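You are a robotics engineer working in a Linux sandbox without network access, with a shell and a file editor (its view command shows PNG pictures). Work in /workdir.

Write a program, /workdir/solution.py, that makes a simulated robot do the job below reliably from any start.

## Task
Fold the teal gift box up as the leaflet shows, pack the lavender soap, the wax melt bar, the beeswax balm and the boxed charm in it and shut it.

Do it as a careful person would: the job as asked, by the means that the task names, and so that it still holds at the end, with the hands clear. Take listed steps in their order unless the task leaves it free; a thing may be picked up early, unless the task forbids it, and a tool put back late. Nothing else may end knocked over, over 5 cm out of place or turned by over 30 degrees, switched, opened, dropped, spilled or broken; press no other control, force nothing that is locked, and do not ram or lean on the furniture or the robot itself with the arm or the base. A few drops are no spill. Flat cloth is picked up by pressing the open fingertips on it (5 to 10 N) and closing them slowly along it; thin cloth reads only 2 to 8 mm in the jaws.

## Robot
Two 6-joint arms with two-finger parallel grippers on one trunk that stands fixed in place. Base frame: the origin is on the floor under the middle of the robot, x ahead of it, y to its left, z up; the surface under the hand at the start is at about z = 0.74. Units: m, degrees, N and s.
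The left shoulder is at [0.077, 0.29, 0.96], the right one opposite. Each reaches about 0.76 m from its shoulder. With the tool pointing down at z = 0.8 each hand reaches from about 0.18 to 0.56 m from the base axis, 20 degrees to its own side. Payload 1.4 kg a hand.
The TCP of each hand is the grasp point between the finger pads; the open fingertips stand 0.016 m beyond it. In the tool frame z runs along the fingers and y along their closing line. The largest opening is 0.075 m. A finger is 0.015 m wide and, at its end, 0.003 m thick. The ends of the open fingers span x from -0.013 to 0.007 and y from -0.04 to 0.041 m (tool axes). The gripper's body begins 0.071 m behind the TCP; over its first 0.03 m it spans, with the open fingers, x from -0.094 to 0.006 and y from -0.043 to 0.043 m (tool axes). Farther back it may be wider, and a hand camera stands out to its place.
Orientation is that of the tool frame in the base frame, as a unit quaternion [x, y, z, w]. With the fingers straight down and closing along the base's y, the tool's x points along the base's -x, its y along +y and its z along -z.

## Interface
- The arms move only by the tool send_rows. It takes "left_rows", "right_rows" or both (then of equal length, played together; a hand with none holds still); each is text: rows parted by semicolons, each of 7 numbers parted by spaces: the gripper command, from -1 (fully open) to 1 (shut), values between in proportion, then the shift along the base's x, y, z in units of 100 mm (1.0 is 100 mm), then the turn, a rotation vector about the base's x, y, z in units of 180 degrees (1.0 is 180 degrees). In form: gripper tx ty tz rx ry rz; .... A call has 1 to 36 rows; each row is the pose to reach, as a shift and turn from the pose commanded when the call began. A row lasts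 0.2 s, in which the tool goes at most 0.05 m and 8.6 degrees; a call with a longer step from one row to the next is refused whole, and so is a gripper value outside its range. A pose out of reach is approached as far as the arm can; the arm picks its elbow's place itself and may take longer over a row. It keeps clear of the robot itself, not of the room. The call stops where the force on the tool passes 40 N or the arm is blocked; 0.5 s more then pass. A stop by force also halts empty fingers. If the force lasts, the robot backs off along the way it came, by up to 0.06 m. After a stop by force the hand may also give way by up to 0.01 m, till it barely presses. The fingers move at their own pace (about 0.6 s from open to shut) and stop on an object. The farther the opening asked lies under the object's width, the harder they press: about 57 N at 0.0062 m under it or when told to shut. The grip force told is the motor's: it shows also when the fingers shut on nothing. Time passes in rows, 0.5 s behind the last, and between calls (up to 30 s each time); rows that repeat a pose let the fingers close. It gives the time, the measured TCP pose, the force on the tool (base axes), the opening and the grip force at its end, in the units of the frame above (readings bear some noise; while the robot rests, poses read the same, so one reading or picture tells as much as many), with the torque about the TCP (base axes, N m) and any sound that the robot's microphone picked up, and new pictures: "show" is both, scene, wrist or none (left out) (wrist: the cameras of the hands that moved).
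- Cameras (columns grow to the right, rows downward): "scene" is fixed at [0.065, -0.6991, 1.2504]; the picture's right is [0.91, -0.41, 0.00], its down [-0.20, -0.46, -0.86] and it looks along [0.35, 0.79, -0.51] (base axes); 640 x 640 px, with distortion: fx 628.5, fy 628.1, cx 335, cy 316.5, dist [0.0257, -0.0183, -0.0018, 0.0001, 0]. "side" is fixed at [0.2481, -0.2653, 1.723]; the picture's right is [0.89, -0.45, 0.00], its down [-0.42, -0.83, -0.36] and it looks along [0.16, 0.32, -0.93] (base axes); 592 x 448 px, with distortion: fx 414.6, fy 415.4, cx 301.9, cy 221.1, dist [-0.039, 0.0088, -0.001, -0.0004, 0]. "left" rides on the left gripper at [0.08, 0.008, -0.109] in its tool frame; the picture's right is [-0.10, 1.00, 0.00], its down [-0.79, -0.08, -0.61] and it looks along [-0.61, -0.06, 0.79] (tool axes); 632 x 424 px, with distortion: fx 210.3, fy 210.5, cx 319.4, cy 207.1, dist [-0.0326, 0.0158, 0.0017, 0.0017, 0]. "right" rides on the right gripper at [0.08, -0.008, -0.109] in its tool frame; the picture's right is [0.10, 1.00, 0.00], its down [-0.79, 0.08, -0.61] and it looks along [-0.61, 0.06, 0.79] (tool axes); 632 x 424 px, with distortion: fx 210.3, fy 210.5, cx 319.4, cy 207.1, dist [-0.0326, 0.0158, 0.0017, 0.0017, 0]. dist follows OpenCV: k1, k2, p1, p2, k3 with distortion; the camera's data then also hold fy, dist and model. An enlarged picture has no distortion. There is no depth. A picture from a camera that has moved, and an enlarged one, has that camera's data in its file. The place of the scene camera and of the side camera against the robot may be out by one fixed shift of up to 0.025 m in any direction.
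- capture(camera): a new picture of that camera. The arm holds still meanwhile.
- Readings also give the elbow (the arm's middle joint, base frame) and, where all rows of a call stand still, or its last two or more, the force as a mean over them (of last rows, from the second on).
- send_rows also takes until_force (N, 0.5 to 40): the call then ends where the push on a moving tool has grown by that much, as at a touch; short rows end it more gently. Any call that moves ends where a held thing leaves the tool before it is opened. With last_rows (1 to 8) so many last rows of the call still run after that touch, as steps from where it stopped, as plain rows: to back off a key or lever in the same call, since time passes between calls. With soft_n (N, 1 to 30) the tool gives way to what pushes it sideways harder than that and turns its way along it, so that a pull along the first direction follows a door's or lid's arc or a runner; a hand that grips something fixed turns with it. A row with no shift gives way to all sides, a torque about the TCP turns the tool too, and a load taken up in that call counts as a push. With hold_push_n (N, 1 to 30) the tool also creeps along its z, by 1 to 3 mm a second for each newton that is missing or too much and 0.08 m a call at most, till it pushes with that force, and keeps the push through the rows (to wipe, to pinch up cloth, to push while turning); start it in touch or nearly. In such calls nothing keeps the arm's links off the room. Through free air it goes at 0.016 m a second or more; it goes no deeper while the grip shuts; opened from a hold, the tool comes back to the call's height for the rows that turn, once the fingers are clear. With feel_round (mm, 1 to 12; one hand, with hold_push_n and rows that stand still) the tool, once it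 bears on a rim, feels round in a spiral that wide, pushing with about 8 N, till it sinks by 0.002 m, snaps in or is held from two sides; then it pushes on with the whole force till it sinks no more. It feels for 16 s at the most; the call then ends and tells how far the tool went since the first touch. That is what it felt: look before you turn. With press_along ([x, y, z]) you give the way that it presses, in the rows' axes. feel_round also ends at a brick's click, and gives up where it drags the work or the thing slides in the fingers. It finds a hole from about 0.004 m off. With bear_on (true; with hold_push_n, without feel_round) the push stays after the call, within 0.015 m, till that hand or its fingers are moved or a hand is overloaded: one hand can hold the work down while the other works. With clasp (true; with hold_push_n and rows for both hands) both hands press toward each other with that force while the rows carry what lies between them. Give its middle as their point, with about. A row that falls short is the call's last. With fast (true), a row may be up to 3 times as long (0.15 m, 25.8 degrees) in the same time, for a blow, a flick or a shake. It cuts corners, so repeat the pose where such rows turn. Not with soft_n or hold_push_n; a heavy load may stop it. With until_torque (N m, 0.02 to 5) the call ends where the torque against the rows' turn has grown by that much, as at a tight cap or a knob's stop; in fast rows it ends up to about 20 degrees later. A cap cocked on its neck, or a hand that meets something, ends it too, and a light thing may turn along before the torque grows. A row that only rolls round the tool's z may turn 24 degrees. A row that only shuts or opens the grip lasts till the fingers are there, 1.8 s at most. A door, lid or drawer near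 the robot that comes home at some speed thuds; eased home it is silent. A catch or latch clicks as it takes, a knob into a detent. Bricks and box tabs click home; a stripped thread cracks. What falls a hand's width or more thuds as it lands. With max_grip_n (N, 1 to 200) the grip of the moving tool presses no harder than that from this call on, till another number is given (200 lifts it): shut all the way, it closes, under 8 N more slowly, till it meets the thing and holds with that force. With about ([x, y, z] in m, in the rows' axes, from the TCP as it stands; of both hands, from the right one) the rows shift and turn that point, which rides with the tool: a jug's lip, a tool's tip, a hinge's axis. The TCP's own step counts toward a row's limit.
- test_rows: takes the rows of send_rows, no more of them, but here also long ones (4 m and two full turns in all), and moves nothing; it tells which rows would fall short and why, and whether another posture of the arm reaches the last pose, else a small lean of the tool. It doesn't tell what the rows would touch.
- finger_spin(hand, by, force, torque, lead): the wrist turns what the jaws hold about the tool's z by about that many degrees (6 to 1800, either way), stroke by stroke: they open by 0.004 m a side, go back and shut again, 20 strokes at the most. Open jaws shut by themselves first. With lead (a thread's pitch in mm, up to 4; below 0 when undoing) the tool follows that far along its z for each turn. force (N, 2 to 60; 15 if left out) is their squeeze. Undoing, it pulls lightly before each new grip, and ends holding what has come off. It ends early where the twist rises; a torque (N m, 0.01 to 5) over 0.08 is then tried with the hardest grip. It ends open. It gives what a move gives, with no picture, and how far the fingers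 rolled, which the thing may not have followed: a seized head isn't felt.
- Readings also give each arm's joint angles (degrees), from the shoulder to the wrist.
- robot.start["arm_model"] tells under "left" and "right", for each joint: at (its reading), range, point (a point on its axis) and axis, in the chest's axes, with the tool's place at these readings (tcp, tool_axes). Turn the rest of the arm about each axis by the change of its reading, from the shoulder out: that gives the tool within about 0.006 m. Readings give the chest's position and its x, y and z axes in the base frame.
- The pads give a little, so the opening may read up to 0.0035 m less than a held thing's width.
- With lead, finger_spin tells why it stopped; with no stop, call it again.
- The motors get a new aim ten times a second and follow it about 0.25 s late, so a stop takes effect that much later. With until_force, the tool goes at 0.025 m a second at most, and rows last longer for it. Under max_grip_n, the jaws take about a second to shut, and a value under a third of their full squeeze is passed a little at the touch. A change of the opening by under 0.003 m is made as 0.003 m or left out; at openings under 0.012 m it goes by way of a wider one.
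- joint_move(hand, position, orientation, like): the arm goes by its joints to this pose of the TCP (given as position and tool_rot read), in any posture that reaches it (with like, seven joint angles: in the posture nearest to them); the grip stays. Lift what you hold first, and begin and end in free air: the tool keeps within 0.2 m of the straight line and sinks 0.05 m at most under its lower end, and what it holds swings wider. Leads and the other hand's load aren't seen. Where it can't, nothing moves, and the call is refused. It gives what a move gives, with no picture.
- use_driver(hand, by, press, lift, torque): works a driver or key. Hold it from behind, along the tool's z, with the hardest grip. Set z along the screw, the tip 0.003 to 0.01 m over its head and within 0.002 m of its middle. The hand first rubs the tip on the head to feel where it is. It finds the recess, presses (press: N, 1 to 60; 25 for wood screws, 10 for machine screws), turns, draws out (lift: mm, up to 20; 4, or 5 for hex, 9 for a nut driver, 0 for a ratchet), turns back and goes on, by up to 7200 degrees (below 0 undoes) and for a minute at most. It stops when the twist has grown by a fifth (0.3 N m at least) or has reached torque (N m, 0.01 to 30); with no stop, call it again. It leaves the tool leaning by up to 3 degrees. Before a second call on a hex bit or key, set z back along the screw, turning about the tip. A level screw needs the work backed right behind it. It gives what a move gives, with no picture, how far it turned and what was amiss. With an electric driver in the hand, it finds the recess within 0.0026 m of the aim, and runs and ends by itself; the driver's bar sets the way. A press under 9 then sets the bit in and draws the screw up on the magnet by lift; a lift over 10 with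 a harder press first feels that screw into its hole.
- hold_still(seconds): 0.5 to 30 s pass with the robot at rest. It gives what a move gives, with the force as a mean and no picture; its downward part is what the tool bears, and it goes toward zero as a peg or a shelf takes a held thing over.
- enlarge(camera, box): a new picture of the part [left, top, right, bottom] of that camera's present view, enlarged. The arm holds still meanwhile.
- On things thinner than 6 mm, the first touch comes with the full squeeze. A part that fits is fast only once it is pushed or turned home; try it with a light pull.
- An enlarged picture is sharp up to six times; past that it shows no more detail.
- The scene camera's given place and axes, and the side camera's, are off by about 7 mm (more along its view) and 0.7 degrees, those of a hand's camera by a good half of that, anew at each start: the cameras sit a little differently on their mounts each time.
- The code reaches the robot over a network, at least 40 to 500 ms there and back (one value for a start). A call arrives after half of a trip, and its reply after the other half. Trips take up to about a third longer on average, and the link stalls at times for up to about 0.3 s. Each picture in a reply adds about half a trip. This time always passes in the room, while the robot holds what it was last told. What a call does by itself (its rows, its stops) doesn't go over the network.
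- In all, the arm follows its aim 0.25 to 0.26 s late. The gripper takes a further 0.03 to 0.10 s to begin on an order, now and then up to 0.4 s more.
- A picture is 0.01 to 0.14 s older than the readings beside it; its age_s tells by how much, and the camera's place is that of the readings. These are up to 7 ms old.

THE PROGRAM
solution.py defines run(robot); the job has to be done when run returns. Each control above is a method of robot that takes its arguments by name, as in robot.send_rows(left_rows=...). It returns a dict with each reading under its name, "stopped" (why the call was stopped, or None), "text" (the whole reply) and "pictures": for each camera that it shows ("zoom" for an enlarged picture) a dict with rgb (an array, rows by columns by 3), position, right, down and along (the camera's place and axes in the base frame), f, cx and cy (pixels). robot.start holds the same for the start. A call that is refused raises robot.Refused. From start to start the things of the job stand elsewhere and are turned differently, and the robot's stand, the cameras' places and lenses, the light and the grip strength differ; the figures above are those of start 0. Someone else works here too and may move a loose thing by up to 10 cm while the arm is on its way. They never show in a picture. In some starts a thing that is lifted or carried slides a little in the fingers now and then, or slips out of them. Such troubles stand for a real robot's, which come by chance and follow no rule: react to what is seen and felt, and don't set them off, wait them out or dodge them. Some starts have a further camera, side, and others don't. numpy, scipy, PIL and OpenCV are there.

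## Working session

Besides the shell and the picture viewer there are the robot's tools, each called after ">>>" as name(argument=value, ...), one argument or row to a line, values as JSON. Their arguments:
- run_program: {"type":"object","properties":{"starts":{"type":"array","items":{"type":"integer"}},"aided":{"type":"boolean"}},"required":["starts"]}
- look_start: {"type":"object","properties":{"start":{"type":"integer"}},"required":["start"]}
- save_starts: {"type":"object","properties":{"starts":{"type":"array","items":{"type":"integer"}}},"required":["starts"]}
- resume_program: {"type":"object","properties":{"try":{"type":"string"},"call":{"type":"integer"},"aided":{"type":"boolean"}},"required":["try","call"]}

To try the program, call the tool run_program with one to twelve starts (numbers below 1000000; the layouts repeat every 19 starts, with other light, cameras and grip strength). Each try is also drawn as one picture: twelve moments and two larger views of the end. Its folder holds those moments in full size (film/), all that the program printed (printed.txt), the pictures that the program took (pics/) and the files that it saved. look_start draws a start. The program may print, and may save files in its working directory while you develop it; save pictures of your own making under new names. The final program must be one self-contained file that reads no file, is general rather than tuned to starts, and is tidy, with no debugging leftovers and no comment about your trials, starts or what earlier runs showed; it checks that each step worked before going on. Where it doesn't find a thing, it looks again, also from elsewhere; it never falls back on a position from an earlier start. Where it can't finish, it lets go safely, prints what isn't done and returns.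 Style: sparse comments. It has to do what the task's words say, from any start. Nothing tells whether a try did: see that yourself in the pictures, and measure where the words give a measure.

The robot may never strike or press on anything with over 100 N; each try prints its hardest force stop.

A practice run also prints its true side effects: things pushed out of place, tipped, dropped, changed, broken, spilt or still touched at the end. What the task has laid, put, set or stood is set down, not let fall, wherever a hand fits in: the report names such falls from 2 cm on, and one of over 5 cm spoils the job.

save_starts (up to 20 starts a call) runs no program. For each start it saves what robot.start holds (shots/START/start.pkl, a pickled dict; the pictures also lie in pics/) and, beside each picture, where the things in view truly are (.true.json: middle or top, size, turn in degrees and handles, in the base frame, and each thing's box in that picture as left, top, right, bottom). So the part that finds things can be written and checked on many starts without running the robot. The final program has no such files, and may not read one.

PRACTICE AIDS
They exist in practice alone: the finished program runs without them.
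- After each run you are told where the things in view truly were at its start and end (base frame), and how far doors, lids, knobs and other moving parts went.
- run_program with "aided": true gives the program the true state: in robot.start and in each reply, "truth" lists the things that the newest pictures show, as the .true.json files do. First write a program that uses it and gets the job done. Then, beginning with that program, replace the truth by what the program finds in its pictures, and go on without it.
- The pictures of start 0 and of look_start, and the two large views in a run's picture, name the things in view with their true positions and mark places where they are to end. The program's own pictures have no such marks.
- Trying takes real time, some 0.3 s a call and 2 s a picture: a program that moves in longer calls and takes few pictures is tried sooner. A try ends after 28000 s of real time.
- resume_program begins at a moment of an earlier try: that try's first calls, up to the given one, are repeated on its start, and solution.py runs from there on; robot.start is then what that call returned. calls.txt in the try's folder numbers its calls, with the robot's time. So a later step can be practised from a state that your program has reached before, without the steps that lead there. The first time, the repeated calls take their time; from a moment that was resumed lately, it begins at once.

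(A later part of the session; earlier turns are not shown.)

```bash
cd /workdir/dev; cat p5_rig.py x_dev.py e16.py e17.py
```

```text
OPEN = 0.075
Aim = namedtuple('Aim', 'pose opening force')


class Trouble(Exception):
    pass


def other(hand):
    return SIDES[hand == 'left']


def heading(v):
    return np.degrees(np.arctan2(v[1], v[0]))


def attitude(yaw, lean=(0, 0, 0)):
    """Fingers down with their wide edge toward yaw; then the hand leans over by the vector lean (degrees)."""
    return turn(np.radians(np.cross(Z, lean))) @ rz(yaw) @ DOWN


def fingertip(R, opening, finger):
    """The lowest point of a rounded fingertip, in tool axes."""
    down = unit([-R[2, 0], 0, max(-R[2, 2], 0.2)])
    return np.array([0.0005 + 0.003 * np.clip(down[0] / 0.14, -1, 1), finger * (opening / 2 + 0.0005), 0.0135]) \
        + 0.0025 * down


def tip_at(point, R, opening=0.0, finger=0, force=(0, 0, 0)):
    return Aim(frame(point - R @ fingertip(R, opening, finger), R), opening, np.array(force, float))


def tip_of(aim, finger=0):
    return carry(aim.pose, fingertip(aim.pose[:3, :3], aim.opening, finger))


def tool_at(pose, opening=OPEN, force=(0, 0, 0)):
    return Aim(pose, opening, np.array(force, float))


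class Rig:
    """Moves the two arms, with feed-forward for their friction and for the push that is asked for."""

    def __init__(self, robot):
        self.robot = robot
        self.arms = {hand: Arm(hand, robot.start) for hand in SIDES}
        self.box = None
        self.things = {}
        self.clicks = 0

    def call(self, name, **arguments):
        try:
            reply = getattr(self.robot, name)(**arguments)
        except self.robot.Refused as refusal:
            raise Trouble(refusal) from None
        self.clicks += str(reply.get('heard', '')).count('click')
        if 'left_position' in reply:
            for arm in self.arms.values():
                arm.read(reply)
        self.note_call(name, reply)
        if reply['stopped']:
            for arm in self.arms.values():
                arm.slacken()
            raise Trouble(reply['stopped'])
        return reply

    def send(self, steps, **options):
        """Plays, for each hand, a list of (joint order, opening)."""
        rows = {hand: [] for hand in steps}
        last = {hand: self.arms[hand].order for hand in steps}
        for step in zip(*steps.values()):
            gaps = [gap(self.arms[hand].fk(last[hand]), self.arms[hand].fk(q)) for hand, (q, _) in zip(steps, step)]
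            parts = 1 + int(max(max(np.linalg.norm(d[:3]) / 0.045, np.linalg.norm(d[3:]) / 0.14) for d in gaps))
            for hand, (q, opening) in zip(steps, step):
                rows[hand] += [(between, opening) for between in np.linspace(last[hand], q, parts + 1)[1:]]
                last[hand] = q
        for first in range(0, len(next(iter(rows.values()))), 36):
            texts = {hand + '_rows': self.arms[hand].rows(rows[hand][first:first + 36]) for hand in rows}
            reply = self.call('send_rows', **texts, **options)
            for hand in rows:
                self.arms[hand].adrift |= f'{hand} hand out of reach' in reply['text']
            if any(self.arms[hand].adrift for hand in rows):
                raise Trouble('a hand fell short')

    def resync(self, hand):
        """Rows are relative, so after one that fell short the command is set afresh."""
        arm = self.arms[hand]
        like = np.insert(np.degrees(arm.order), 2, 0.0)
        arm.adrift = False
        self.call('joint_move', hand=hand, position=arm.sent[:3, 3].tolist(),
                  orientation=Rotation.from_matrix(arm.sent[:3, :3]).as_quat().tolist(), like=like.tolist())

    def move(self, paths, step=0.03, hold=0):
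        """Takes each hand in straight lines through its aims."""
        last = {hand: self.arms[hand].aim() for hand in paths}
        fine = {hand: [] for hand in paths}
        for aims in zip(*paths.values()):
            gaps = [gap(last[hand].pose, aim.pose) for hand, aim in zip(paths, aims)]
            parts = max(max(np.linalg.norm(d[:3]) / step, np.linalg.norm(d[3:]) / 0.1,
                            np.linalg.norm(aim.force - last[hand].force) / 3 - 0.99, 0.1)
                        for hand, d, aim in zip(paths, gaps, aims))
            for hand, d, aim in zip(paths, gaps, aims):
                a, last[hand] = last[hand], aim
                fine[hand] += [Aim(nudged(a.pose, d * s), a.opening + s * (aim.opening - a.opening),
                                   a.force + s * (aim.force - a.force))
                               for s in np.linspace(0, 1, 1 + int(np.ceil(parts)))[1:]]
        joints = {hand: self.joints(hand, fine[hand], self.arms[hand].goal) for hand in paths}
        if None in joints.values():
            raise Trouble('a hand cannot reach there')
        steps = {hand: [self.arms[hand].head_for(q, aim.opening, aim.force) for q, aim in zip(joints[hand], fine[hand])]
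                 for hand in paths}
        self.send({hand: rows + rows[-1:] * hold for hand, rows in steps.items()})

    def settle(self, hand, tries=2):
        """Trims away what friction leaves between the goal and the readings."""
        arm = self.arms[hand]
        for _ in range(tries):
            error = gap(arm.fk(arm.q), arm.fk(arm.goal))
            if np.linalg.norm(error[:3]) < 0.0008 and np.linalg.norm(error[3:]) < 0.02:
                return
            way = np.clip((arm.goal - arm.q) / np.radians(0.12), -1, 1)
            over = np.clip((arm.order - arm.q) * way, 0.8 * arm.FRICTION, 1.8 * arm.FRICTION)
            order = np.where(np.abs(way) < 1, arm.order + (arm.goal - arm.q) / 2, arm.goal + way * over)
            arm.drag = np.clip((order - arm.goal) / arm.FRICTION, -1, 1)
            self.send({hand: [(order, arm.width)] * 3})

    def grip(self, hand, opening, squeeze=None):
        arm = self.arms[hand]
        arm.width = opening
        self.send({hand: [(arm.order, opening)]}, **({'max_grip_n': squeeze} if squeeze else {}))

    def rise(self, hand, height, along_fingers=False):
        """Eases off where the hand is, then lifts it."""
        arm = self.arms[hand]
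        here = arm.pose()
        way = -here[:3, 2] if along_fingers else Z
        for back in (0, 0.5, 1):
            above = frame(height * (way + back * unit((arm.points[0] - here[:3, 3]) * [1, 1, 0]))) @ here
            if self.joints(hand, [tool_at(above)], arm.q):
                break
        self.move({hand: [tool_at(pose, arm.width) for pose in (here, above)]}, hold=2)

    def tip(self, hand, finger=0):
        return tip_of(tool_at(self.arms[hand].pose(), self.arms[hand].opening), finger)

    def obstacles(self, box=None, without=None):
        box = box or self.box
        things = [[*pose[:2, 3], TABLE - 0.005, 0.035] for name, pose in self.things.items() if name != without]
        return np.vstack([np.reshape(things, (-1, 4))] + ([box.balls()] if box else []))

    def room(self, hand, q, opening, obstacles):
        balls, as_read = (body(self.arms[hand], q, opening, k) for k in (False, True))
        return min(off_trunk(balls), off_trunk(as_read), off_table(balls), apart(balls, obstacles))

    def joints(self, hand, aims, q=None):
        """Joint readings along these aims, or None if one is out of reach."""
        arm, found = self.arms[hand], []
        for aim in aims:
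            q = arm.solve(aim.pose, arm.seed(aim.pose) if q is None else q)
            if q is None:
                return None
            found.append(q)
        return found

    def travel(self, hand, aim, hold=0):
        """Goes to the aim through free air, round the box and the other arm."""
        arm, partner = self.arms[hand], self.arms[other(hand)]
        arm.local = np.zeros(6)
        ends = self.joints(hand, [aim])
        if ends is None:
            raise Trouble(f'the {hand} hand cannot reach there')
        if arm.adrift:
            self.resync(hand)
        start, end = arm.goal, ends[0]
        obstacles = np.vstack([self.obstacles()] + [body(partner, partner.q, partner.opening),
                                                    body(partner, partner.order, partner.opening, True)])
        opening = max(arm.opening, aim.opening)
        need = min(0.025, *(self.room(hand, q, opening, obstacles) - 0.002 for q in (start, end)))

        def free(a, b):
            between = np.linspace(a, b, 3 + int(np.abs(b - a).max() / 0.06))[1:-1]
            return all(self.room(hand, q, opening, obstacles) > need for q in between)

        def lifted(q, shift):
            pose = arm.pose(q)
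            return arm.solve(frame(pose[:3, 3] + shift, pose[:3, :3]), q)

        out = Y * SIGN[hand]
        shifts = [0.04 * Z, 0.09 * Z, 0.06 * (Z + out), 0.1 * Z + 0.14 * out, 0.14 * Z - 0.05 * X, 0.05 * (Z + X)]
        stops = [q for q in (lifted(q, shift) for q in (start, end) for shift in shifts) if q is not None]
        stops += self.joints(hand, [rest_aim(hand)])
        route = shortest([start, end] + stops, free)
        if route is None:
            raise Trouble(f'the {hand} hand finds no way')
        rows = [arm.head_for(q, aim.opening, np.zeros(3)) for a, b in zip(route, route[1:])
                for q in np.linspace(a, b, 2 + int(np.abs(b - a).max() / 0.13))[1:]]
        self.send({hand: rows + rows[-1:] * hold})


def post(hand, x, y, z, yaw=0, lean=0, opening=OPEN):
    """A pose, given for the left hand and mirrored for the right; the hand leans back and outward."""
    sign = SIGN[hand]
    return tool_at(frame([x, sign * y, z], attitude(sign * yaw, lean * unit([-1, sign, 0]))), opening)


def rest_aim(hand):
    return post(hand, 0.33, 0.3, 0.93)


def shortest(stops, free):
    """The shortest chain of free joint moves from stops[0] to stops[1]."""
    queue, done = [(0.0, [0])], set()
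    while queue:
        cost, chain = heapq.heappop(queue)
        here = chain[-1]
        if here in done or len(chain) > 1 and not free(stops[chain[-2]], stops[here]):
            continue
        if here == 1:
            return [stops[k] for k in chain]
        done.add(here)
        for k in set(range(len(stops))) - done:
            heapq.heappush(queue, (cost + np.abs(stops[k] - stops[here]).max() + 0.05, chain + [k]))
    return None

import pickle, time
np.set_printoptions(suppress=True, linewidth=200, precision=2)
class Dev(Watcher):
    told={}; quiet=loud=False; clicks=0
    def __init__(s,robot):
        s.cams=list(robot.start['pictures']); s.calls=0; s.log=[]; s.truth={}; s.time=0; s.views={h:[] for h in SIDES}; super().__init__(robot); s.take(robot.start)
    def take(s,r):
        if r.get('pictures'):
            for t in r.get('truth',[]): s.truth[t['name'].replace('teal gift box ','')]=t|{'call':s.calls}
    def note_call(s,name,r):
        s.calls+=1; s.time=r.get('time',s.time); s.take(r)
        s.log.append(dict(call=s.calls,name=name,r=r|{'pictures':{k:p|{'rgb':cv2.imencode('.jpg',p['rgb'],[cv2.IMWRITE_JPEG_QUALITY,90 if k in SIDES else 70])[1]} for k,p in r.get('pictures',{}).items()}},q={h:a.q.copy() for h,a in s.arms.items()},order={h:a.order.copy() for h,a in s.arms.items()},pose={h:a.pose() for h,a in s.arms.items()},mount={h:a.mount for h,a in s.arms.items()}))
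        extra=[(k+': '+str(v))[:200] for k,v in r.items() if not (k in('stopped','text','time','pictures','truth') or k.startswith(('left_','right_','chest')) or 'joints allow' in k or k=='taken' or 'of its own' in k or k==r['stopped'] or k=='stops so far')]
        if r['stopped'] or extra: print('!',s.calls,(r['stopped'] or '')[:90],extra if not r['stopped'] else '')
    def checkpoint(s,name):
        pickle.dump(s.__dict__|dict(robot=None,log=[],looks=[],box=(s.box.pose,s.box.angles),arms={h:a.__dict__ for h,a in s.arms.items()}),open(name+'.pkl','wb'))
        print('checkpoint',name,'call',s.calls,'t',s.time)
    @classmethod
    def resume(c,robot,path):
        s=c.__new__(c); s.__dict__.update(pickle.load(open('/workdir/runs/'+path,'rb'))); s.robot=robot; s.box=Box(*s.box)
        for h,d in list(s.arms.items()): s.arms[h]=Arm.__new__(Arm); s.arms[h].__dict__.update(d)
        return s
    @classmethod
    def at(c,robot,run,call):
        k=next(k for k in pickle.load(open(f'/workdir/runs/{run}/looks.pkl','rb')) if k['call']==call)
        s=c.__new__(c); s.__dict__.update(robot=robot,calls=call,log=[],truth=k['truth'],time=0,clutter={},box=Box(*k['box']),covariance=k['cov'],arms={})
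        s.__dict__.update(k.get('more',{}))
        for h,d in k['arms'].items(): s.arms[h]=Arm.__new__(Arm); s.arms[h].__dict__.update(d)
        return s
    def save(s): pickle.dump(s.log,open('log.pkl','wb')); pickle.dump(getattr(s,'looks',[]),open('looks.pkl','wb'))
    def true_box(s):
        b=s.truth['teal gift box']; return Box(frame([*b['centre'][:2],TABLE],rz(b['yaw']+90)),{k:t['now'] for k,t in s.truth.items() if 'now' in t})
    def note(s,*what,cam='side'):
        s.call('capture',camera=cam if cam in s.cams else 'scene'); b=s.truth['teal gift box']
        print(s.calls,*what,b['centre'],b['yaw'],b['tilt'],' '.join(short(k)+'=%d'%s.truth[k]['now'] for k in NAMES[1:] if k in s.truth and s.truth[k]['call']==s.calls and abs(s.truth[k]['now']-s.told.get(k,0))>1.5 and not s.told.update({k:s.truth[k]['now']})))
    def say(s,*w):
        if w[0]=='  sight':
            t=s.truth.get(w[1])
            if w[2]>0.3: print(s.calls,*w[:3],t and t['call']==s.calls and np.r_[(w[3][:2,3]-t['centre'][:2])*1000,wrap(heading(w[3][:3,0])-t['yaw'],180)].round())
            return
        if 'sweep' not in w[0] or s.loud: print(s.calls,*w)
    def plans(s,name,work,pin): print(name,work.hand,round(work.score,2),work.stroke.recipe[2:],'pin',round(pin.score,2),round(pin.stroke.weight),(carry(invert(s.box.pose),pin.stroke.spot)*1000).round()[:2],pin.stroke.R[:,2])
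    def look(s,view,unsure=None):
        hand=view.arm.side; s.looks=getattr(s,'looks',[])
        s.looks.append(dict(call=s.calls,hand=hand,unsure=unsure,box=(s.box.pose,s.box.angles),cov=s.covariance.copy(),arms={h:copy.deepcopy(a.__dict__) for h,a in s.arms.items()},truth=copy.deepcopy(s.truth),more=dict(things=dict(s.things),cams=s.cams)))
        fit=super().look(view,unsure); t=s.truth.get('teal gift box'); e=''
        if not fit: print(s.calls,' look',hand[0],'FAILED'); return fit
        if t and t['call']==s.calls: e=np.r_[(s.box.pose[:2,3]-t['centre'][:2])*1000,wrap(heading(s.box.pose[:3,0])-90-t['yaw'])].round().astype(int)
        tr=lambda k:'/%.0f'%s.truth[k]['now'] if k in s.truth and s.truth[k]['call']==s.calls else ''
        bad=[k for k in NAMES[1:] if k in (unsure or {}) or tr(k) and abs(s.truth[k]['now']-s.box.angles[k])>6]
        if s.quiet: return fit
        f=support(fit.view,expected_marks(fit.view,s.box))
        print(s.calls,' look',hand[0],'%d/%d'%(f.sum(),len(f)),e,' '.join('%s=%.0f%s'%(short(k),s.box.angles[k],tr(k)) for k in bad))
        return fit
short=lambda k:''.join(w[0] for w in k.split())+k[-1]
def run_steps(g,first=0,last=99,audit=False):
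    import sys,traceback
    sys.stdout=open('out.txt','w',buffering=1) if type(g.robot).__name__!='Fake' else sys.stdout
    try:
        for _,step,folds in STEPS[first:last]:
            if not persist(g,step,folds): print('GAVE UP',step.__name__); break
            g.checkpoint(step.__name__)
            if audit and folds and step is not shut_lid:
                keep=g.box.angles; g.box=g.box.bent({k:0 for k in folds}) if step is not raise_back else g.box; g.quiet=True
                try: study(g,folds)
                except Trouble as t: print('AUDIT',t); let_go(g)
                g.box=g.box.bent(keep); g.quiet=False
        if step is shut_lid: g.call('hold_still',seconds=20)
        g.told.clear(); g.note('end',cam='scene')
    except Exception: traceback.print_exc(file=sys.stdout); raise
    finally: g.save(); sys.stdout=sys.__stdout__
def run(robot): run_steps(Dev(robot))
def run(robot): run_steps(Dev(robot),audit=True)
```

```bash
cd /workdir/dev; cat p6_see.py
```

```text
class View:
    """A picture and the pose of its camera (x right, y down, z along)."""

    def __init__(self, picture, pose, blockers=(), arm=None):
        self.pose, self.arm, self.q = pose, arm, arm and arm.q
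        self.focal = np.array([picture['f'], picture.get('fy', picture['f'])])
        self.centre = np.array([picture['cx'], picture['cy']])
        self.dist = picture.get('dist', np.zeros(5))
        self.rgb = np.float32(picture['rgb'])
        self.blockers = np.reshape(blockers, (-1, 4))
        red, green, _ = cv2.split(self.rgb)
        self.teal = (green - red) / (green + red + 16)
        card, light = cv2.GaussianBlur(self.teal, (0, 0), 1) > 0.16, self.rgb.max(-1) > 70
        self.dark = cv2.dilate(cv2.erode(np.float32(~card & ~light), np.ones((7, 7))), np.ones((13, 13)))
        # 1 for card, -1 for anything else that is light, 0 for the dark of the arms.
        self.verdicts = cv2.GaussianBlur(np.float32(np.where(card, 1, -1.0 * light)), (0, 0), 2)

    def project(self, points):
        local = carry(invert(self.pose), points)
        xy = local[..., :2] / np.maximum(local[..., 2:], 1e-3)
        r2 = np.minimum((xy ** 2).sum(-1, keepdims=True), 6)
        k1, k2, p1, p2 = self.dist[:4]
        return self.centre + self.focal * (xy * (1 + k1 * r2 + k2 * r2 ** 2 + 2 * xy @ [[p2], [p1]]) + r2 * [p2, p1])

    def sample(self, image, pixels, extend=True):
        border = cv2.BORDER_REPLICATE if extend else cv2.BORDER_CONSTANT
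        return cv2.remap(image, np.float32(pixels), None, cv2.INTER_LINEAR, borderMode=border)

    def shows(self, points):
        """Whether these points lie in the picture, with no arm before them."""
        pixels = self.project(points)
        seen = ((pixels > 3) & (pixels < np.array(self.teal.shape[::-1]) - 4)).all(-1)
        seen &= self.sample(self.dark, pixels[None])[0] < 0.5
        rays, balls = points - self.pose[:3, 3], self.blockers[:, :3] - self.pose[:3, 3]
        along = np.clip(unit(rays) @ balls.T, 0, np.linalg.norm(rays, axis=-1, keepdims=True))
        miss = (balls ** 2).sum(1) - 2 * along * (unit(rays) @ balls.T) + along ** 2
        return seen & (miss > self.blockers[:, 3] ** 2).all(-1)


def panel_edges():
    """Points along all outlines: panel number, place, outward direction, and whether the card is cut there."""
    found = []
    for number, panel in enumerate(PANELS.values()):
        for hole, corners in enumerate(panel.contours):
            sense = np.sign(cv2.contourArea(np.float32(corners[:, :2]), True)) * (-1 if hole else 1)
            for a, b in zip(corners, np.roll(corners, -1, 0)):
                out, count = np.cross(unit(b - a), Z) * sense, int(np.linalg.norm(b - a) / 0.0045)
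                found += [[number, *(a + (b - a) * (k + 0.5) / count), *out] for k in range(count)]
    found = np.array(found)
    beyond = found[:, 1:4] + 0.001 * found[:, 4:]
    return found[:, 0].astype(int), found[:, 1:4], found[:, 4:], ~np.any([p.covers(beyond) for p in PANELS.values()], 0)


OWNER, EDGE, OUTWARD, CUT = panel_edges()
NAMES = list(PANELS)


def hinges_of(name):
    return [] if name == 'base' else [name] + hinges_of(PANELS[name].parent)


MOVES = np.array([[hinge in hinges_of(name) for hinge in NAMES] for name in NAMES])


def card_depth(frames, eye, points):
    """How far along each ray, as a share of the way to its point, the nearest card lies."""
    nearest = np.full(len(points), np.inf)
    for name, panel in PANELS.items():
        back = invert(frames[name])
        start, rays = carry(back, eye), (points - eye) @ back[:3, :3].T
        share = (CARD / 2 - start[2]) / (rays[:, 2] + 1e-12)
        hit = (share > 0) & panel.covers(start + share[:, None] * rays)
        nearest[hit] = np.minimum(nearest[hit], share[hit])
    return nearest


Marks = namedtuple('Marks', 'owner point across pixel normal stripe cut')


def expected_marks(view, box):
    """Edges that the view should show: steps from teal to other things, and pale cut edges between teal faces."""
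    frames, eye = box.frames(), view.pose[:3, 3]
    poses = np.array([frames[name] for name in NAMES])[OWNER]
    points = np.einsum('nij,nj->ni', poses[:, :3, :3], EDGE) + poses[:, :3, 3]
    planes = np.array([invert(frames[name])[2] for name in NAMES]) - [0, 0, 0, CARD / 2]
    edge_on = planes[np.abs(planes @ [*eye, 1]) < 0.016]
    keep = np.flatnonzero(view.shows(points) & (np.abs(points @ edge_on[:, :3].T + edge_on[:, 3]) > 0.003).all(1))
    points, faces = points[keep], poses[keep, :3, 2]
    outward = np.einsum('nij,nj->ni', poses[keep, :3, :3], OUTWARD[keep])
    rays = points - eye
    across = unit(np.cross(rays, np.cross(faces, outward)))
    across *= np.sign((across * outward).sum(1, keepdims=True))
    near_face = -CARD / 2 * np.sign((faces * rays).sum(1)) * (faces * across).sum(1)
    pixel = view.project(points)
    normal = (view.project(points + MM * across) - pixel) / MM
    along = unit(view.project(points + MM * np.cross(faces, outward)) - pixel)
    normal -= along * (normal * along).sum(1, keepdims=True)
    scale = np.linalg.norm(normal, axis=1) + 1e-9
    probes = [points + across * offset[:, None] for offset in
              (0 * scale, np.abs(near_face) + 2.5 / scale, np.abs(near_face) + 4.5 / scale, near_face - 2.5 / scale)]
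    here, outside, further, inside = card_depth(frames, eye, np.vstack(probes)).reshape(4, -1)
    hidden = 1 - 0.006 / np.linalg.norm(rays, axis=1)
    width = -2 * near_face * scale
    stripe = np.isfinite(outside)
    good = (np.minimum(here, outside) > hidden) & np.isfinite(inside) \
        & np.where(stripe, CUT[keep] & (width > 1.6), np.isinf(further))
    points += across * np.where(stripe | ~CUT[keep], 0, near_face)[:, None]
    marks = OWNER[keep], points, across / scale[:, None], view.project(points), unit(normal), stripe * width, CUT[keep]
    return Marks(*(field[good] for field in marks))


def responses(view, marks, reach):
    """How well each mark fits at each half-pixel offset along its normal."""
    pad = 8
    offsets = np.arange(-2 * (reach + pad), 2 * (reach + pad) + 1) / 2
    lines = marks.pixel[:, None] + offsets[:, None] * marks.normal[:, None]
    along = marks.normal[:, None, ::-1] * [1, -1]
    teal = np.mean([view.sample(view.teal, lines + k * along) for k in (-1.5, 0, 1.5)], 0)
    teal = np.clip(teal / max(0.08, 0.6 * np.percentile(teal, 80)), 0, 1)
    columns = np.arange(2 * pad, len(offsets) - 2 * pad)
    span = np.minimum(np.round(marks.stripe + 3), 2 * pad).astype(int)[:, None]
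    before, after = (np.take_along_axis(teal, columns + k * span, 1) for k in (-1, 1))
    middle = (teal[:, columns - 1] + teal[:, columns] + teal[:, columns + 1]) / 3
    step = (before + teal[:, columns - 1] - after - teal[:, columns + 1]) / 2
    return offsets[columns], np.where(marks.stripe[:, None] > 0, np.minimum(before, after) - middle, step)


def support(view, marks):
    """For each mark, from 0 to 1, how far the picture bears it out."""
    return np.clip(responses(view, marks, 2)[1].max(1) / 0.5, 0, 1) if len(marks.owner) else np.zeros(0)


def outline_merit(view, box):
    """The teal within the box's silhouette, less all else within it."""
    frames, mask = box.frames(), np.zeros(view.teal.shape, np.uint8)
    for name, panel in PANELS.items():
        rim = carry(frames[name], panel.rim)
        rim = rim[(rim - view.pose[:3, 3]) @ view.pose[:3, 2] > 0.01]
        if len(rim) > 2:
            cv2.fillPoly(mask, [np.int32(8 * np.clip(view.project(rim), -3000, 3000))], 1, shift=3)
    return view.verdicts[mask > 0].sum() / 30


def merit(view, box):
    marks = expected_marks(view, box)
    return outline_merit(view, box) + (support(view, marks) - 0.45)[marks.stripe > 0].sum()


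def likeliest(views, box, folds, measure=merit):
    """The box with the combination of these folds' angles that best explains the views."""
    def score(angles):
        change = sum(abs(angle - box.angles[name]) for name, angle in angles.items())
        return sum(measure(view, box.bent(angles)) for view in views) - 0.05 * change

    return box.bent(max((dict(zip(folds, angles)) for angles in itertools.product(*folds.values())), key=score))


ARM_SPREAD = np.r_[np.radians([0.8, 0.8, 0.8, 3, 3, 3]), 0.004, 0.004, 0.004]
POSTURE_SPREAD = np.radians([0.1, 0.1, 0.12, 0.3, 0.3, 0.3])
PLACE, KEPT, ANGLES, POSTURE = slice(0, 3), slice(0, 21), slice(21, 36), slice(36, 42)
ARM_ERRORS = {'left': slice(3, 12), 'right': slice(12, 21)}


class Fit:
    """One step of a Kalman filter over the box's place and the arms' errors, with the folds' angles fitted alongside."""

    def __init__(self, view, box, covariance, unsure):
        self.view, self.arm, self.prior = copy.copy(view), view.arm, box
        firm = LOCKED if box.locked() else ()
        self.loose = {name: 8 if name in unsure else 4 for name in NAMES
                      if name in unsure or box.angles[name] and name not in firm}
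        spread = np.radians([self.loose.get(name, 0.7) for name in NAMES])
        self.covariance = np.diag(np.r_[np.zeros(KEPT.stop), spread, POSTURE_SPREAD] ** 2)
        self.covariance[KEPT, KEPT] = covariance
        self.state = np.zeros(POSTURE.stop)
        self.update()
        self.improve((32, 24, 16, 10, 6, 4), unsure)
        for name, angles in unsure.items():
            angle = likeliest([self.view], self.box, {name: angles}).angles[name]
            self.prior = self.prior.bent({name: angle})
            self.state[ANGLES.start + NAMES.index(name)] = 0
            self.update()
        self.improve((6, 4, 3, 3))

    def update(self):
        arm, state = self.arm, self.state
        errors = state[ARM_ERRORS[arm.side]]
        tool, self.jacobian = arm.jacobian(self.view.q + arm.offset + errors[:6] + state[POSTURE])
        self.tool = frame(arm.shift + errors[6:]) @ tool
        self.view.pose = self.tool @ arm.mount
        changes = dict(zip(NAMES, np.degrees(state[ANGLES])))
        self.box = Box(nudged(self.prior.pose, np.r_[state[:2], 0, 0, 0, state[2]]),
                       {name: angle + changes[name] * (name in self.loose) for name, angle in self.prior.angles.items()})

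    def slopes(self, marks):
        """Pixels by which each mark moves with each part of the state."""
        frames = self.box.frames()
        creases = np.array([carry(frames[name], panel.crease) for name, panel in PANELS.items()])
        axes = np.array([frames[name][:3, :3] @ panel.axis for name, panel in PANELS.items()])
        pull = marks.across / (marks.across ** 2).sum(1, keepdims=True)
        joints = -np.c_[pull, np.cross(marks.point - self.tool[:3, 3], pull)] @ self.jacobian
        J = np.zeros((len(pull), POSTURE.stop))
        J[:, PLACE] = np.c_[pull[:, :2], np.cross(marks.point - self.box.pose[:3, 3], pull)[:, 2]]
        J[:, ANGLES] = MOVES[marks.owner] * (np.cross(marks.point[:, None] - creases, pull[:, None]) * axes).sum(2)
        J[:, ARM_ERRORS[self.arm.side]] = np.c_[joints, -pull]
        J[:, POSTURE] = joints
        return J

    def improve(self, reaches, ignored=()):
        heeded = ~MOVES[:, [name in ignored for name in NAMES]].any(1)
        precision = self.precision = np.linalg.inv(self.covariance)
        for reach in reaches:
            marks = expected_marks(self.view, self.box)
            if not len(marks.owner):
                return
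            offsets, fits = responses(self.view, marks, reach)
            peak = (fits * np.exp(-(offsets / reach) ** 2)).argmax(1)
            near = np.maximum(fits - 0.15, 0) ** 2 * (np.abs(offsets - offsets[peak, None]) <= 1.5) + 1e-9
            miss = near @ offsets / near.sum(1)
            weight = (fits[np.arange(len(peak)), peak] > 0.3) * np.where(marks.cut, 1, 0.25) / (0.5 + reach / 3) ** 2
            weight *= heeded[marks.owner]
            J, step = self.slopes(marks), np.zeros(POSTURE.stop)
            for _ in range(5):
                w = weight / (1 + ((miss - J @ step) / (reach / 4)) ** 2)
                self.precision = J.T @ (J * w[:, None]) + precision
                step = np.linalg.solve(self.precision, J.T @ (w * miss) - precision @ self.state)
            self.state += step
            self.update()

    def trusted(self):
        found = support(self.view, expected_marks(self.view, self.box))
        return found.sum() > 30 and found.mean() > 0.68


def locate(views, box, span, swing):
    """Searches for the place at which the box's outline best matches the teal in the views."""
    frames, back = box.frames(), invert(box.pose)
    poses = np.array([frames[name] for name in NAMES])[OWNER[::4]]
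    inner, outer = (np.einsum('nij,nj->ni', poses[:, :3, :3], EDGE[::4] + k * OUTWARD[::4]) + poses[:, :3, 3]
                    for k in (-0.01, 0.014))
    probes = []
    for view in views:
        beyond = outer[np.isinf(card_depth(frames, view.pose[:3, 3], outer))]
        votes = np.r_[np.full(len(inner), len(beyond) / len(inner)), -np.ones(len(beyond))]
        probes.append((view, carry(back, np.vstack([inner, beyond])), votes))
    pose = box.pose
    for reach, step, sweep, angle_step in ((span, 0.016, swing, 8), (0.016, 0.004, 8, 2)):
        steps = np.arange(-reach, reach + MM, step)
        shifts = np.array([(x, y, 0) for x in steps for y in steps])
        found = []
        for angle in np.arange(-sweep, sweep + 1, angle_step):
            turned = frame(pose[:3, 3], rz(angle) @ pose[:3, :3])
            scores = sum(view.sample(view.verdicts, view.project(carry(turned, points) + shifts[:, None]), False) @ votes
                         for view, points, votes in probes)
            found.append((scores.max(), frame(shifts[scores.argmax()]) @ turned))
        pose = max(found, key=lambda entry: entry[0])[1]
    return Box(pose, box.angles)


def apex(view, point):
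    """The pixel of the dark fingertip that is expected at this point."""
    pixel, r = view.project(point), int(view.focal[0] * 0.11)
    corner, up = np.maximum(pixel.astype(int) - r, 0), unit(view.project(point + MM * X) - pixel)
    patch = cv2.GaussianBlur(view.rgb.max(-1), (0, 0), 0.8)[corner[1]:int(pixel[1] + 1.5 * r), corner[0]:int(pixel[0] + r)]
    dark, light = np.percentile(patch[-r // 3:], 5), np.median(patch[:r // 3])
    _, labels, stats, _ = cv2.connectedComponentsWithStats(np.uint8(patch < dark + 0.55 * (light - dark)))
    if light < dark + 25 or len(stats) < 2:
        raise Trouble('the fingertips are not seen')
    spots = np.argwhere(labels == 1 + stats[1:, 4].argmax())[:, ::-1] + corner
    heights = spots @ up
    top = spots[heights > heights.max() - view.focal[0] * 0.004].mean(0)
    return top + up * (heights.max() + 0.3 - top @ up)


def trimmed_mount(view, opening):
    """The pose of a hand's camera, in tool axes, that explains where the fingertips appear."""
    tips = np.array([[0.0055, finger * (opening / 2 + 0.003), 0.016] for finger in (-1, 1)])
    seen = np.array([apex(view, tip) for tip in tips])
    fit = least_squares(lambda shift: (view.project(tips - MM * shift) - seen).ravel(), np.zeros(3))
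    if np.linalg.norm(fit.x) > 28 or np.abs(fit.fun).max() > view.focal[0] * 0.007:
        raise Trouble('the fingertips are not where they should be')
    return frame(MM * fit.x) @ view.pose


class Watcher(Rig):
    """A rig that follows the box with its hand cameras."""

    def __init__(self, robot):
        super().__init__(robot)
        self.covariance = np.diag(np.r_[0.03, 0.03, 0.15, ARM_SPREAD, ARM_SPREAD] ** 2)
        # The shift makes up for what the joint offsets do to the fingertips in the middle of the table.
        for hand, arm in self.arms.items():
            mixing, part = np.eye(9), ARM_ERRORS[hand]
            middle = self.joints(hand, [tool_at(frame([0.38, 0.1 * SIGN[hand], 0.8], DOWN))])[0]
            mixing[6:, :6] = -arm.jacobian(middle)[1][:3]
            self.covariance[part, part] = mixing @ self.covariance[part, part] @ mixing.T

    def view(self, hand):
        picture, arm = self.call('capture', camera=hand)['pictures'][hand], self.arms[hand]
        arm.read_camera(picture)
        pose = arm.pose() @ arm.mount
        balls = np.vstack([body(each, each.q, each.opening) for each in self.arms.values()])
        return View(picture, pose, balls[np.linalg.norm(balls[:, :3] - pose[:3, 3], axis=1) > balls[:, 3] + 0.03], arm)

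    def disturb(self, distance):
        self.covariance[PLACE, PLACE] += np.diag([distance, distance, 6 * distance]) ** 2

    def fit_afresh(self, view, box, unsure):
        covariance = self.covariance.copy()
        covariance[PLACE, PLACE] += np.diag([0.03, 0.03, 0.15]) ** 2
        return Fit(view, box, covariance, unsure)

    def look(self, view, unsure=None):
        """Updates the box from this view, if it shows it; unsure gives the angles to be tried for some folds."""
        fit = Fit(view, self.box, self.covariance, unsure or {})
        if not fit.trusted():
            fit = self.fit_afresh(view, locate([view], self.box, 0.12, 32), unsure or {})
        return self.accept(fit) if fit.trusted() else None

    def find_box(self):
        views, angles = [self.view(hand) for hand in SIDES], self.box and self.box.angles
        guesses = [locate(views, Box(frame([0.42, 0, TABLE], rz(yaw)), angles), 0.2, 48) for yaw in range(0, 360, 90)]
        pairs = [[self.fit_afresh(view, guess, {}) for view in views] for guess in guesses]
        fits = [fit for fit in max(pairs, key=lambda pair: sum(merit(fit.view, fit.box) for fit in pair)) if fit.trusted()]
        if not fits:
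            raise Trouble('the box is not seen')
        self.accept(max(fits, key=lambda fit: merit(fit.view, fit.box)))

    def accept(self, fit):
        self.box, self.covariance = fit.box, np.linalg.inv(fit.precision)[KEPT, KEPT]
        for hand, arm in self.arms.items():
            errors = fit.state[ARM_ERRORS[hand]]
            arm.offset, arm.shift = arm.offset + errors[:6], arm.shift + errors[6:]
        fit.arm.local = fit.state[POSTURE]
        return fit

    def trim_cameras(self):
        """Finds each camera's place on its hand from the fingertips, seen against changing ground."""
        pictures = {hand: [] for hand in SIDES}
        for shift in (0.02, 0.02, -0.04):
            self.move({hand: [tool_at(frame(shift * (X + SIGN[hand] * Y)) @ arm.aim().pose)]
                       for hand, arm in self.arms.items()}, hold=2)
            for hand in SIDES:
                pictures[hand].append(self.call('enlarge', camera=hand, box=[225, 145, 415, 272])['pictures']['zoom'])
        for hand, arm in self.arms.items():
            brightest = pictures[hand][0] | {'rgb': np.max([picture['rgb'] for picture in pictures[hand]], 0)}
            arm.mount = trimmed_mount(View(brightest, arm.told_mount), arm.opening)
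```

```bash
cd /workdir/dev; sed -n 1,300p p7_fold.py
```

```text
Plan = namedtuple('Plan', 'score hand stroke balls ordered', defaults=(None, None, None, None))
# A crease keeps this share of its fold. A side that is folded nearly flat leaves its ears splayed outward.
SET, SPLAYED = 0.56, -42


def level(v):
    return unit(v * [1, 1, 0])


def ramp(x, xs, ys):
    return float(np.interp(x, xs, ys))


def rated(rig, hand, stroke, obstacles):
    """Scores a stroke by its nearness to joint limits and obstacles; 1 is comfortable."""
    arm, aims = rig.arms[hand], stroke.keys()
    joints = rig.joints(hand, aims)
    if joints is None:
        return Plan(-9)
    # The robot keeps its commands, not just its arms, clear of itself; a push is commanded well past the touch.
    orders = [arm.pushing(q, aim.force) for q, aim in zip(joints, aims)]
    balls = np.array([body(arm, q, aim.opening) for q, aim in zip(joints, aims)])
    ordered = np.array([body(arm, q, aim.opening, True) for q, aim in zip(orders, aims)])
    solid = np.vstack(balls[:, :-2 * len(FINGER)])
    room = min(off_trunk(np.vstack(balls)), off_trunk(np.vstack(ordered)), off_table(solid), apart(solid, obstacles))
    room = min([room] + [apart(balls[k], obstacles) + 0.006 for k in getattr(stroke, 'UNTOUCHED', ())])
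    score = min(1, min(map(arm.margin, joints)) / 12, 0.3 + min(map(arm.margin, orders)) / 8, 0.4 + room / 0.025)
    return Plan(score - stroke.cost, hand, stroke, balls, ordered)


def best(plans, what):
    plan = max(plans, key=lambda plan: plan.score, default=Plan(-9))
    if plan.score < -0.3:
        raise Trouble(f'no hand can {what}')
    return plan


class Pin:
    """Shut fingers that hold the card down."""

    def __init__(self, spot, R, weight, cost):
        self.spot, self.R, self.weight, self.cost = spot, R, weight, cost

    def aim(self, height, weight=0.0):
        return tip_at(self.spot + Z * height, self.R, force=-weight * Z)

    def keys(self):
        return [self.aim(0.06), self.aim(0, self.weight)]


def plan_pin(rig, work, spots, weight):
    hand, plans = other(work.hand), []
    standing = rig.obstacles()
    standing = standing[standing[:, 2] + standing[:, 3] > TABLE + 0.01]
    for rank, spot in enumerate(spots):
        reach = (spot - rig.arms[hand].points[0]) * [1, 1, 0]
        away, force = level(spot - work.balls[1, -1, :3]), bearable(rig.arms[hand], spot, weight)
        for yaw, lean, pitch in itertools.product((0, -45, 45, -90, 90), (10, 20, 30), (-10, 0, 10, 20)):
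            R = attitude(heading(reach) + yaw, lean * away - pitch * unit(reach))
            pin = Pin(spot, R, force, 0.05 * rank + abs(yaw) / 1000 + (1 + R[2, 2]) * 1.5)
            plan = rated(rig, hand, pin, standing)
            if plan.score > -0.3:
                ordered = apart(plan.ordered[1], np.vstack(work.ordered))
                room = min(ordered / 0.025, apart(plan.balls[1], np.vstack(work.balls)) / 0.03,
                           0.5 + apart(np.vstack(plan.balls), standing) / 0.015)
                plans.append(plan._replace(score=min(plan.score, room - pin.cost)))
    return best(plans, 'hold the card down')


def make_way(rig, plan):
    hand = other(plan.hand)
    arm = rig.arms[hand]
    for aside in (rest_aim(hand), post(hand, 0.28, 0.52, 0.94, 45)):
        if apart(body(arm, arm.q, arm.opening), np.vstack([*plan.balls, *plan.ordered])) < 0.04:
            rig.travel(hand, aside)


def go_over(rig, hand, aim):
    """Takes a hand to a place to look from."""
    balls = [body(rig.arms[hand], q, aim.opening) for q in rig.joints(hand, [aim]) or ()]
    make_way(rig, Plan(0, hand, None, balls, balls))
    rig.travel(hand, aim, hold=2)


def recheck(rig, hand, unsure=None, needed=True, slack=0.005):
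    """Looks at the box, which must still be about where the plans have it, and tells how it has moved."""
    before = rig.box.pose
    rig.disturb(slack)
    if not rig.look(rig.view(hand), unsure) and needed:
        raise Trouble('the box is not seen where it should be')
    moved = gap(before, rig.box.pose)
    if np.linalg.norm(moved[:3]) + 0.1 * abs(moved[5]) > 7 * slack:
        raise Trouble('the box has moved')
    return rig.box.pose @ invert(before)


def press(rig, plan):
    pin = plan.stroke
    make_way(rig, plan)
    rig.travel(plan.hand, pin.aim(0.06), hold=2)
    pin.spot = carry(recheck(rig, plan.hand, needed=False), pin.spot)
    rig.move({plan.hand: [pin.aim(0.008)]})
    rig.move({plan.hand: [pin.aim(0), pin.aim(0, pin.weight)]}, step=0.008)


def let_up(rig, plan):
    rig.move({plan.hand: [plan.stroke.aim(0), plan.stroke.aim(0.06)]}, step=0.02)


class Fold:
    """A stroke across a crease that lies on the table; finger is the one on the outside."""
    ALONG = 0, -0.02, 0.02

    def __init__(self, box, name, top, along, finger, pitch):
        panel = PANELS[name]
        self.recipe = name, top, along, finger, pitch
        self.out, self.axis = box.way(panel.out), box.way(panel.axis)
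        self.crease = carry(box.pose, panel.crease) + along * self.axis
        self.length, self.start = panel.length, box.angles[name]
        self.top, self.finger, self.pitch = top, finger, pitch
        self.cost = abs(along) * 3 + abs(pitch - 8) / 300

    def attitude(self, lean):
        z = -turn(self.axis * np.radians(-lean)) @ Z
        y = self.finger * np.cross(self.axis, z)
        return np.stack([np.cross(y, z), y, z], 1) @ ry(-self.pitch)

    def radial(self, angle):
        return turn(self.axis * np.radians(angle)) @ self.out

    def way(self, angle):
        return self.radial(angle + 90)


def plan_fold(rig, kind, name, top, hands=SIDES):
    obstacles = rig.obstacles()
    return best([rated(rig, hand, kind(rig.box, name, top, along, finger, pitch), obstacles)
                 for hand in hands for finger in (-1, 1) for along in kind.ALONG
                 for pitch in (-5, 8, 15, 22, 29, 35)], 'fold the ' + name)


def plan_pinned(rig, kind, name, top, spots):
    """The best pair of a stroke by one hand and a pin by the other."""
    pairs = []
    for hand in SIDES:
        with suppress(Trouble):
            work = plan_fold(rig, kind, name, top, [hand])
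            pairs.append((work, plan_pin(rig, work, [rig.box.at(*spot, 3) for spot in spots], 22)))
    if not pairs:
        raise Trouble(f'the hands cannot fold the {name}')
    return max(pairs, key=lambda pair: pair[0].score + pair[1].score)


def bearable(arm, spot, weight):
    """The push, up to this weight, that the arm's shoulder can give at that spot."""
    return min(weight, 10 / np.linalg.norm((spot - arm.points[0])[:2]))


class Pry(Fold):
    """The inner finger pins the card, the outer one grips the cut edge, and the hand rolls the panel off the table."""
    INSIDE = 0.013

    def aim(self, roll, slack=0.01, up=0.0, weight=0.0, inward=0.0):
        point = self.crease - self.INSIDE * self.out + (CARD / 2 + up) * Z
        return tip_at(point, self.attitude(2.7 - roll), self.length + self.INSIDE + slack, -self.finger,
                      -weight * Z - inward * self.out)

    def rolled(self, roll, weight):
        inward = 3 + weight * ramp(roll, [0, 20], [0.22, 0.26])
        return self.aim(roll, -0.003, 0, weight, inward)._replace(opening=0.0)

    def keys(self):
        return [self.aim(0, up=0.05), self.aim(0, weight=25), self.rolled(self.top, 25), self.aim(self.top / 2, up=0.05)]


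def lift_edge(rig, hand, pry):
    arm, first = rig.arms[hand], max(0.0, 0.75 * pry.start - 2)
    weight = bearable(arm, pry.crease, 28)
    rig.move({hand: [pry.aim(first, up=0.008)]})
    rig.settle(hand)
    rig.move({hand: [pry.aim(first), pry.aim(first, weight=weight), pry.aim(first, 0.003, weight=weight)]}, step=0.005)
    rig.grip(hand, 0.0, weight / 2)
    rig.move({hand: [pry.rolled(first, weight)]})
    rig.grip(hand, 0.0, 0.8 * weight)
    for rolls in np.array_split(np.arange(first + 2, pry.top + 1, 2), 2):
        rig.move({hand: [pry.rolled(roll, weight) for roll in rolls]})
        rig.say('  rolled', arm.opening, arm.force)
        if arm.opening < pry.length - 0.008:
            break
    else:
        rig.call('hold_still', seconds=2)
        rig.move({hand: [pry.rolled(pry.top / 2, weight)]})
    arm.width = max(arm.opening, pry.length) + 0.012
    rig.rise(hand, 0.05)


class Flip(Fold):
    """The outer finger hooks under a lifted edge and turns the panel over its crease."""
    OPENING = 0.03
    DEPTH = 0.008

    @property
    def radius(self):
        return self.length - self.DEPTH

    def place(self, out, up, force=(0, 0, 0), lean=15):
        point = self.crease + self.out * out + Z * (up - CARD / 2)
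        return tip_at(point, self.attitude(lean), self.OPENING, self.finger, force)

    def aim(self, angle, force=0.0, back=0.0):
        lean = ramp(angle, [25, 60], [18, 30])
        point = self.length * self.radial(angle) - self.DEPTH * self.radial(max(angle, 90 - lean))
        push = self.way(angle) - ramp(angle, [10, 30, 60], [1.2, 0.7, 0.15]) * self.radial(angle)
        push *= force * ramp(angle, [15, 30, 50, 75], [1, 1.35, 1.35, 1])
        return self.place(point @ self.out + back, max(point[2] + CARD / 2, 0.001), push, lean)

    def keys(self):
        return [self.place(self.length + 0.01, 0.06), self.aim(10, back=0.012), self.aim(40, 7), self.aim(90, 6),
                self.aim(self.top, 8), self.place(0.035, 0.07, lean=30)]


def sweep(rig, hand, stroke, start, force, most):
    """Leads a fold on in short steps, pushing harder where the fingertip trails."""
    goal = angle = start
    for _ in range(14):
        last, goal = goal, min(max(angle + 22, goal), stroke.top)
        rig.move({hand: [stroke.aim(a, force) for a in np.linspace(last, goal, 4)[1:]]}, step=0.02)
        trail, way = tip_of(stroke.aim(goal), stroke.finger) - rig.tip(hand, stroke.finger), stroke.way(goal)
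        lag = trail @ way
        rig.say('  sweep', round(goal), round(force, 1), np.round([lag, trail @ np.cross(way, stroke.axis)], 4) * 1000)
        if np.linalg.norm(trail - max(lag, 0) * way) > 0.022:
            raise Trouble('the finger has slipped off the card')
        angle = goal - np.degrees(lag / stroke.radius)
        if goal == stroke.top and lag < 0.0015:
            break
        force = float(np.clip(force + 0.7 * lag / rig.arms[hand].give(way), 0, most))


def turn_over(rig, hand, flip, seconds):
    """Hooks the finger under the lifted edge, overfolds the panel and lets it spring back."""
    angle = flip.start
    rig.move({hand: [flip.aim(angle, back=0.012)]}, step=0.015)
    rig.move({hand: [flip.aim(angle), flip.aim(angle + 2, 3)]}, step=0.008)
    sweep(rig, hand, flip, angle + 2, 5, 12)
    rig.call('hold_still', seconds=seconds)
    rig.move({hand: [flip.aim(flip.top - 20, 2)] + [flip.aim(a) for a in np.arange(flip.top - 40, 55, -20)]
              + [flip.place(0.035, 0.045, lean=30), flip.place(0.035, 0.07, lean=30)]}, step=0.02, hold=2)


def astride(frames, name, place, finger, lean):
    """The tool pose with a standing panel between the fingertips, leaning in the panel's plane."""
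    y = finger * frames[name][:3, 2]
    z = turn(np.radians(np.cross(Z, lean))) @ -Z
    z = unit(z - y * (z @ y))
    return frame(carry(frames[name], place) - 0.016 * z, np.stack([np.cross(y, z), y, z], 1))


def toward_shoulder(rig, hand, point):
    return level(rig.arms[hand].points[0] - point)


class Roll(Fold):
    """The inner finger leads the front up, over the ears and down inside, while the outer one backs the wall."""
    ALONG = 0,
    SPAN = 0.046

    def place(self, inward, up, lean, opening=0.0, force=(0, 0, 0)):
        point = self.crease - inward * self.out + (up - CARD / 2) * Z
        return tip_at(point, self.attitude(lean), opening, -self.finger, force)

    def lead(self, angle):
        """Leads the inner wall, which bends before the rest as it rises, to this angle from the table."""
        wall = ramp(angle, [0, 15, 100, 115], [0, 3, 85, 89])
        point = 0.047 * self.radial(wall) + ramp(angle, [10, 70], [0.039, 0.034]) * self.radial(angle)
        push = ramp(angle, [95, 130], [3, 7]) * self.way(angle + ramp(angle, [110, 150], [0, 15]))
        return self.place(-point @ self.out, point[2] + 0.001, ramp(angle, [55, 115], [40, 22]),
                          ramp(angle, [70, 150], [0, self.SPAN]), push)

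    def plunge(self, up, weight):
        return self.place(0.035, up, ramp(up, [0.015, 0.04], [0, 18]), self.SPAN,
                          weight * (0.3 * self.out - Z))

    def clamp(self, opening, up=0.008, lean=0, weight=0):
        return tip_at(self.crease - 0.0035 * self.out + up * Z, self.attitude(lean), opening, force=-weight * Z)

    def keys(self):
        return [self.place(-0.11, 0.06, 20), self.place(-0.11, 0.007, 40), *map(self.lead, (10, 60, 110, 150, 180)),
                self.plunge(0.04, 10), self.clamp(0, lean=-15, weight=6), self.clamp(0.03, 0.07)]


def roll_over(rig, hand, roll):
    """Leads the front up, over the ears and down, until the fingers are astride the double wall."""
    rig.move({hand: [roll.place(-0.11, 0.007, 40), roll.place(-0.092, 0.007, 40)]}, step=0.008)
    rig.move({hand: [roll.lead(angle) for angle in range(10, 181, 10)]}, step=0.008)
    for weight in (5, 10, 16):
        rig.move({hand: [roll.plunge(0.04, weight + 3), roll.plunge(0.025, weight)]}, step=0.005)
        rig.say('plunge', weight, carry(invert(rig.box.pose), rig.tip(hand, -roll.finger)) * 1000)
        if rig.tip(hand, -roll.finger)[2] < TABLE + 0.028:
            rig.move({hand: [roll.plunge(0.014, 1), roll.clamp(0.02)]}, step=0.005)
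```

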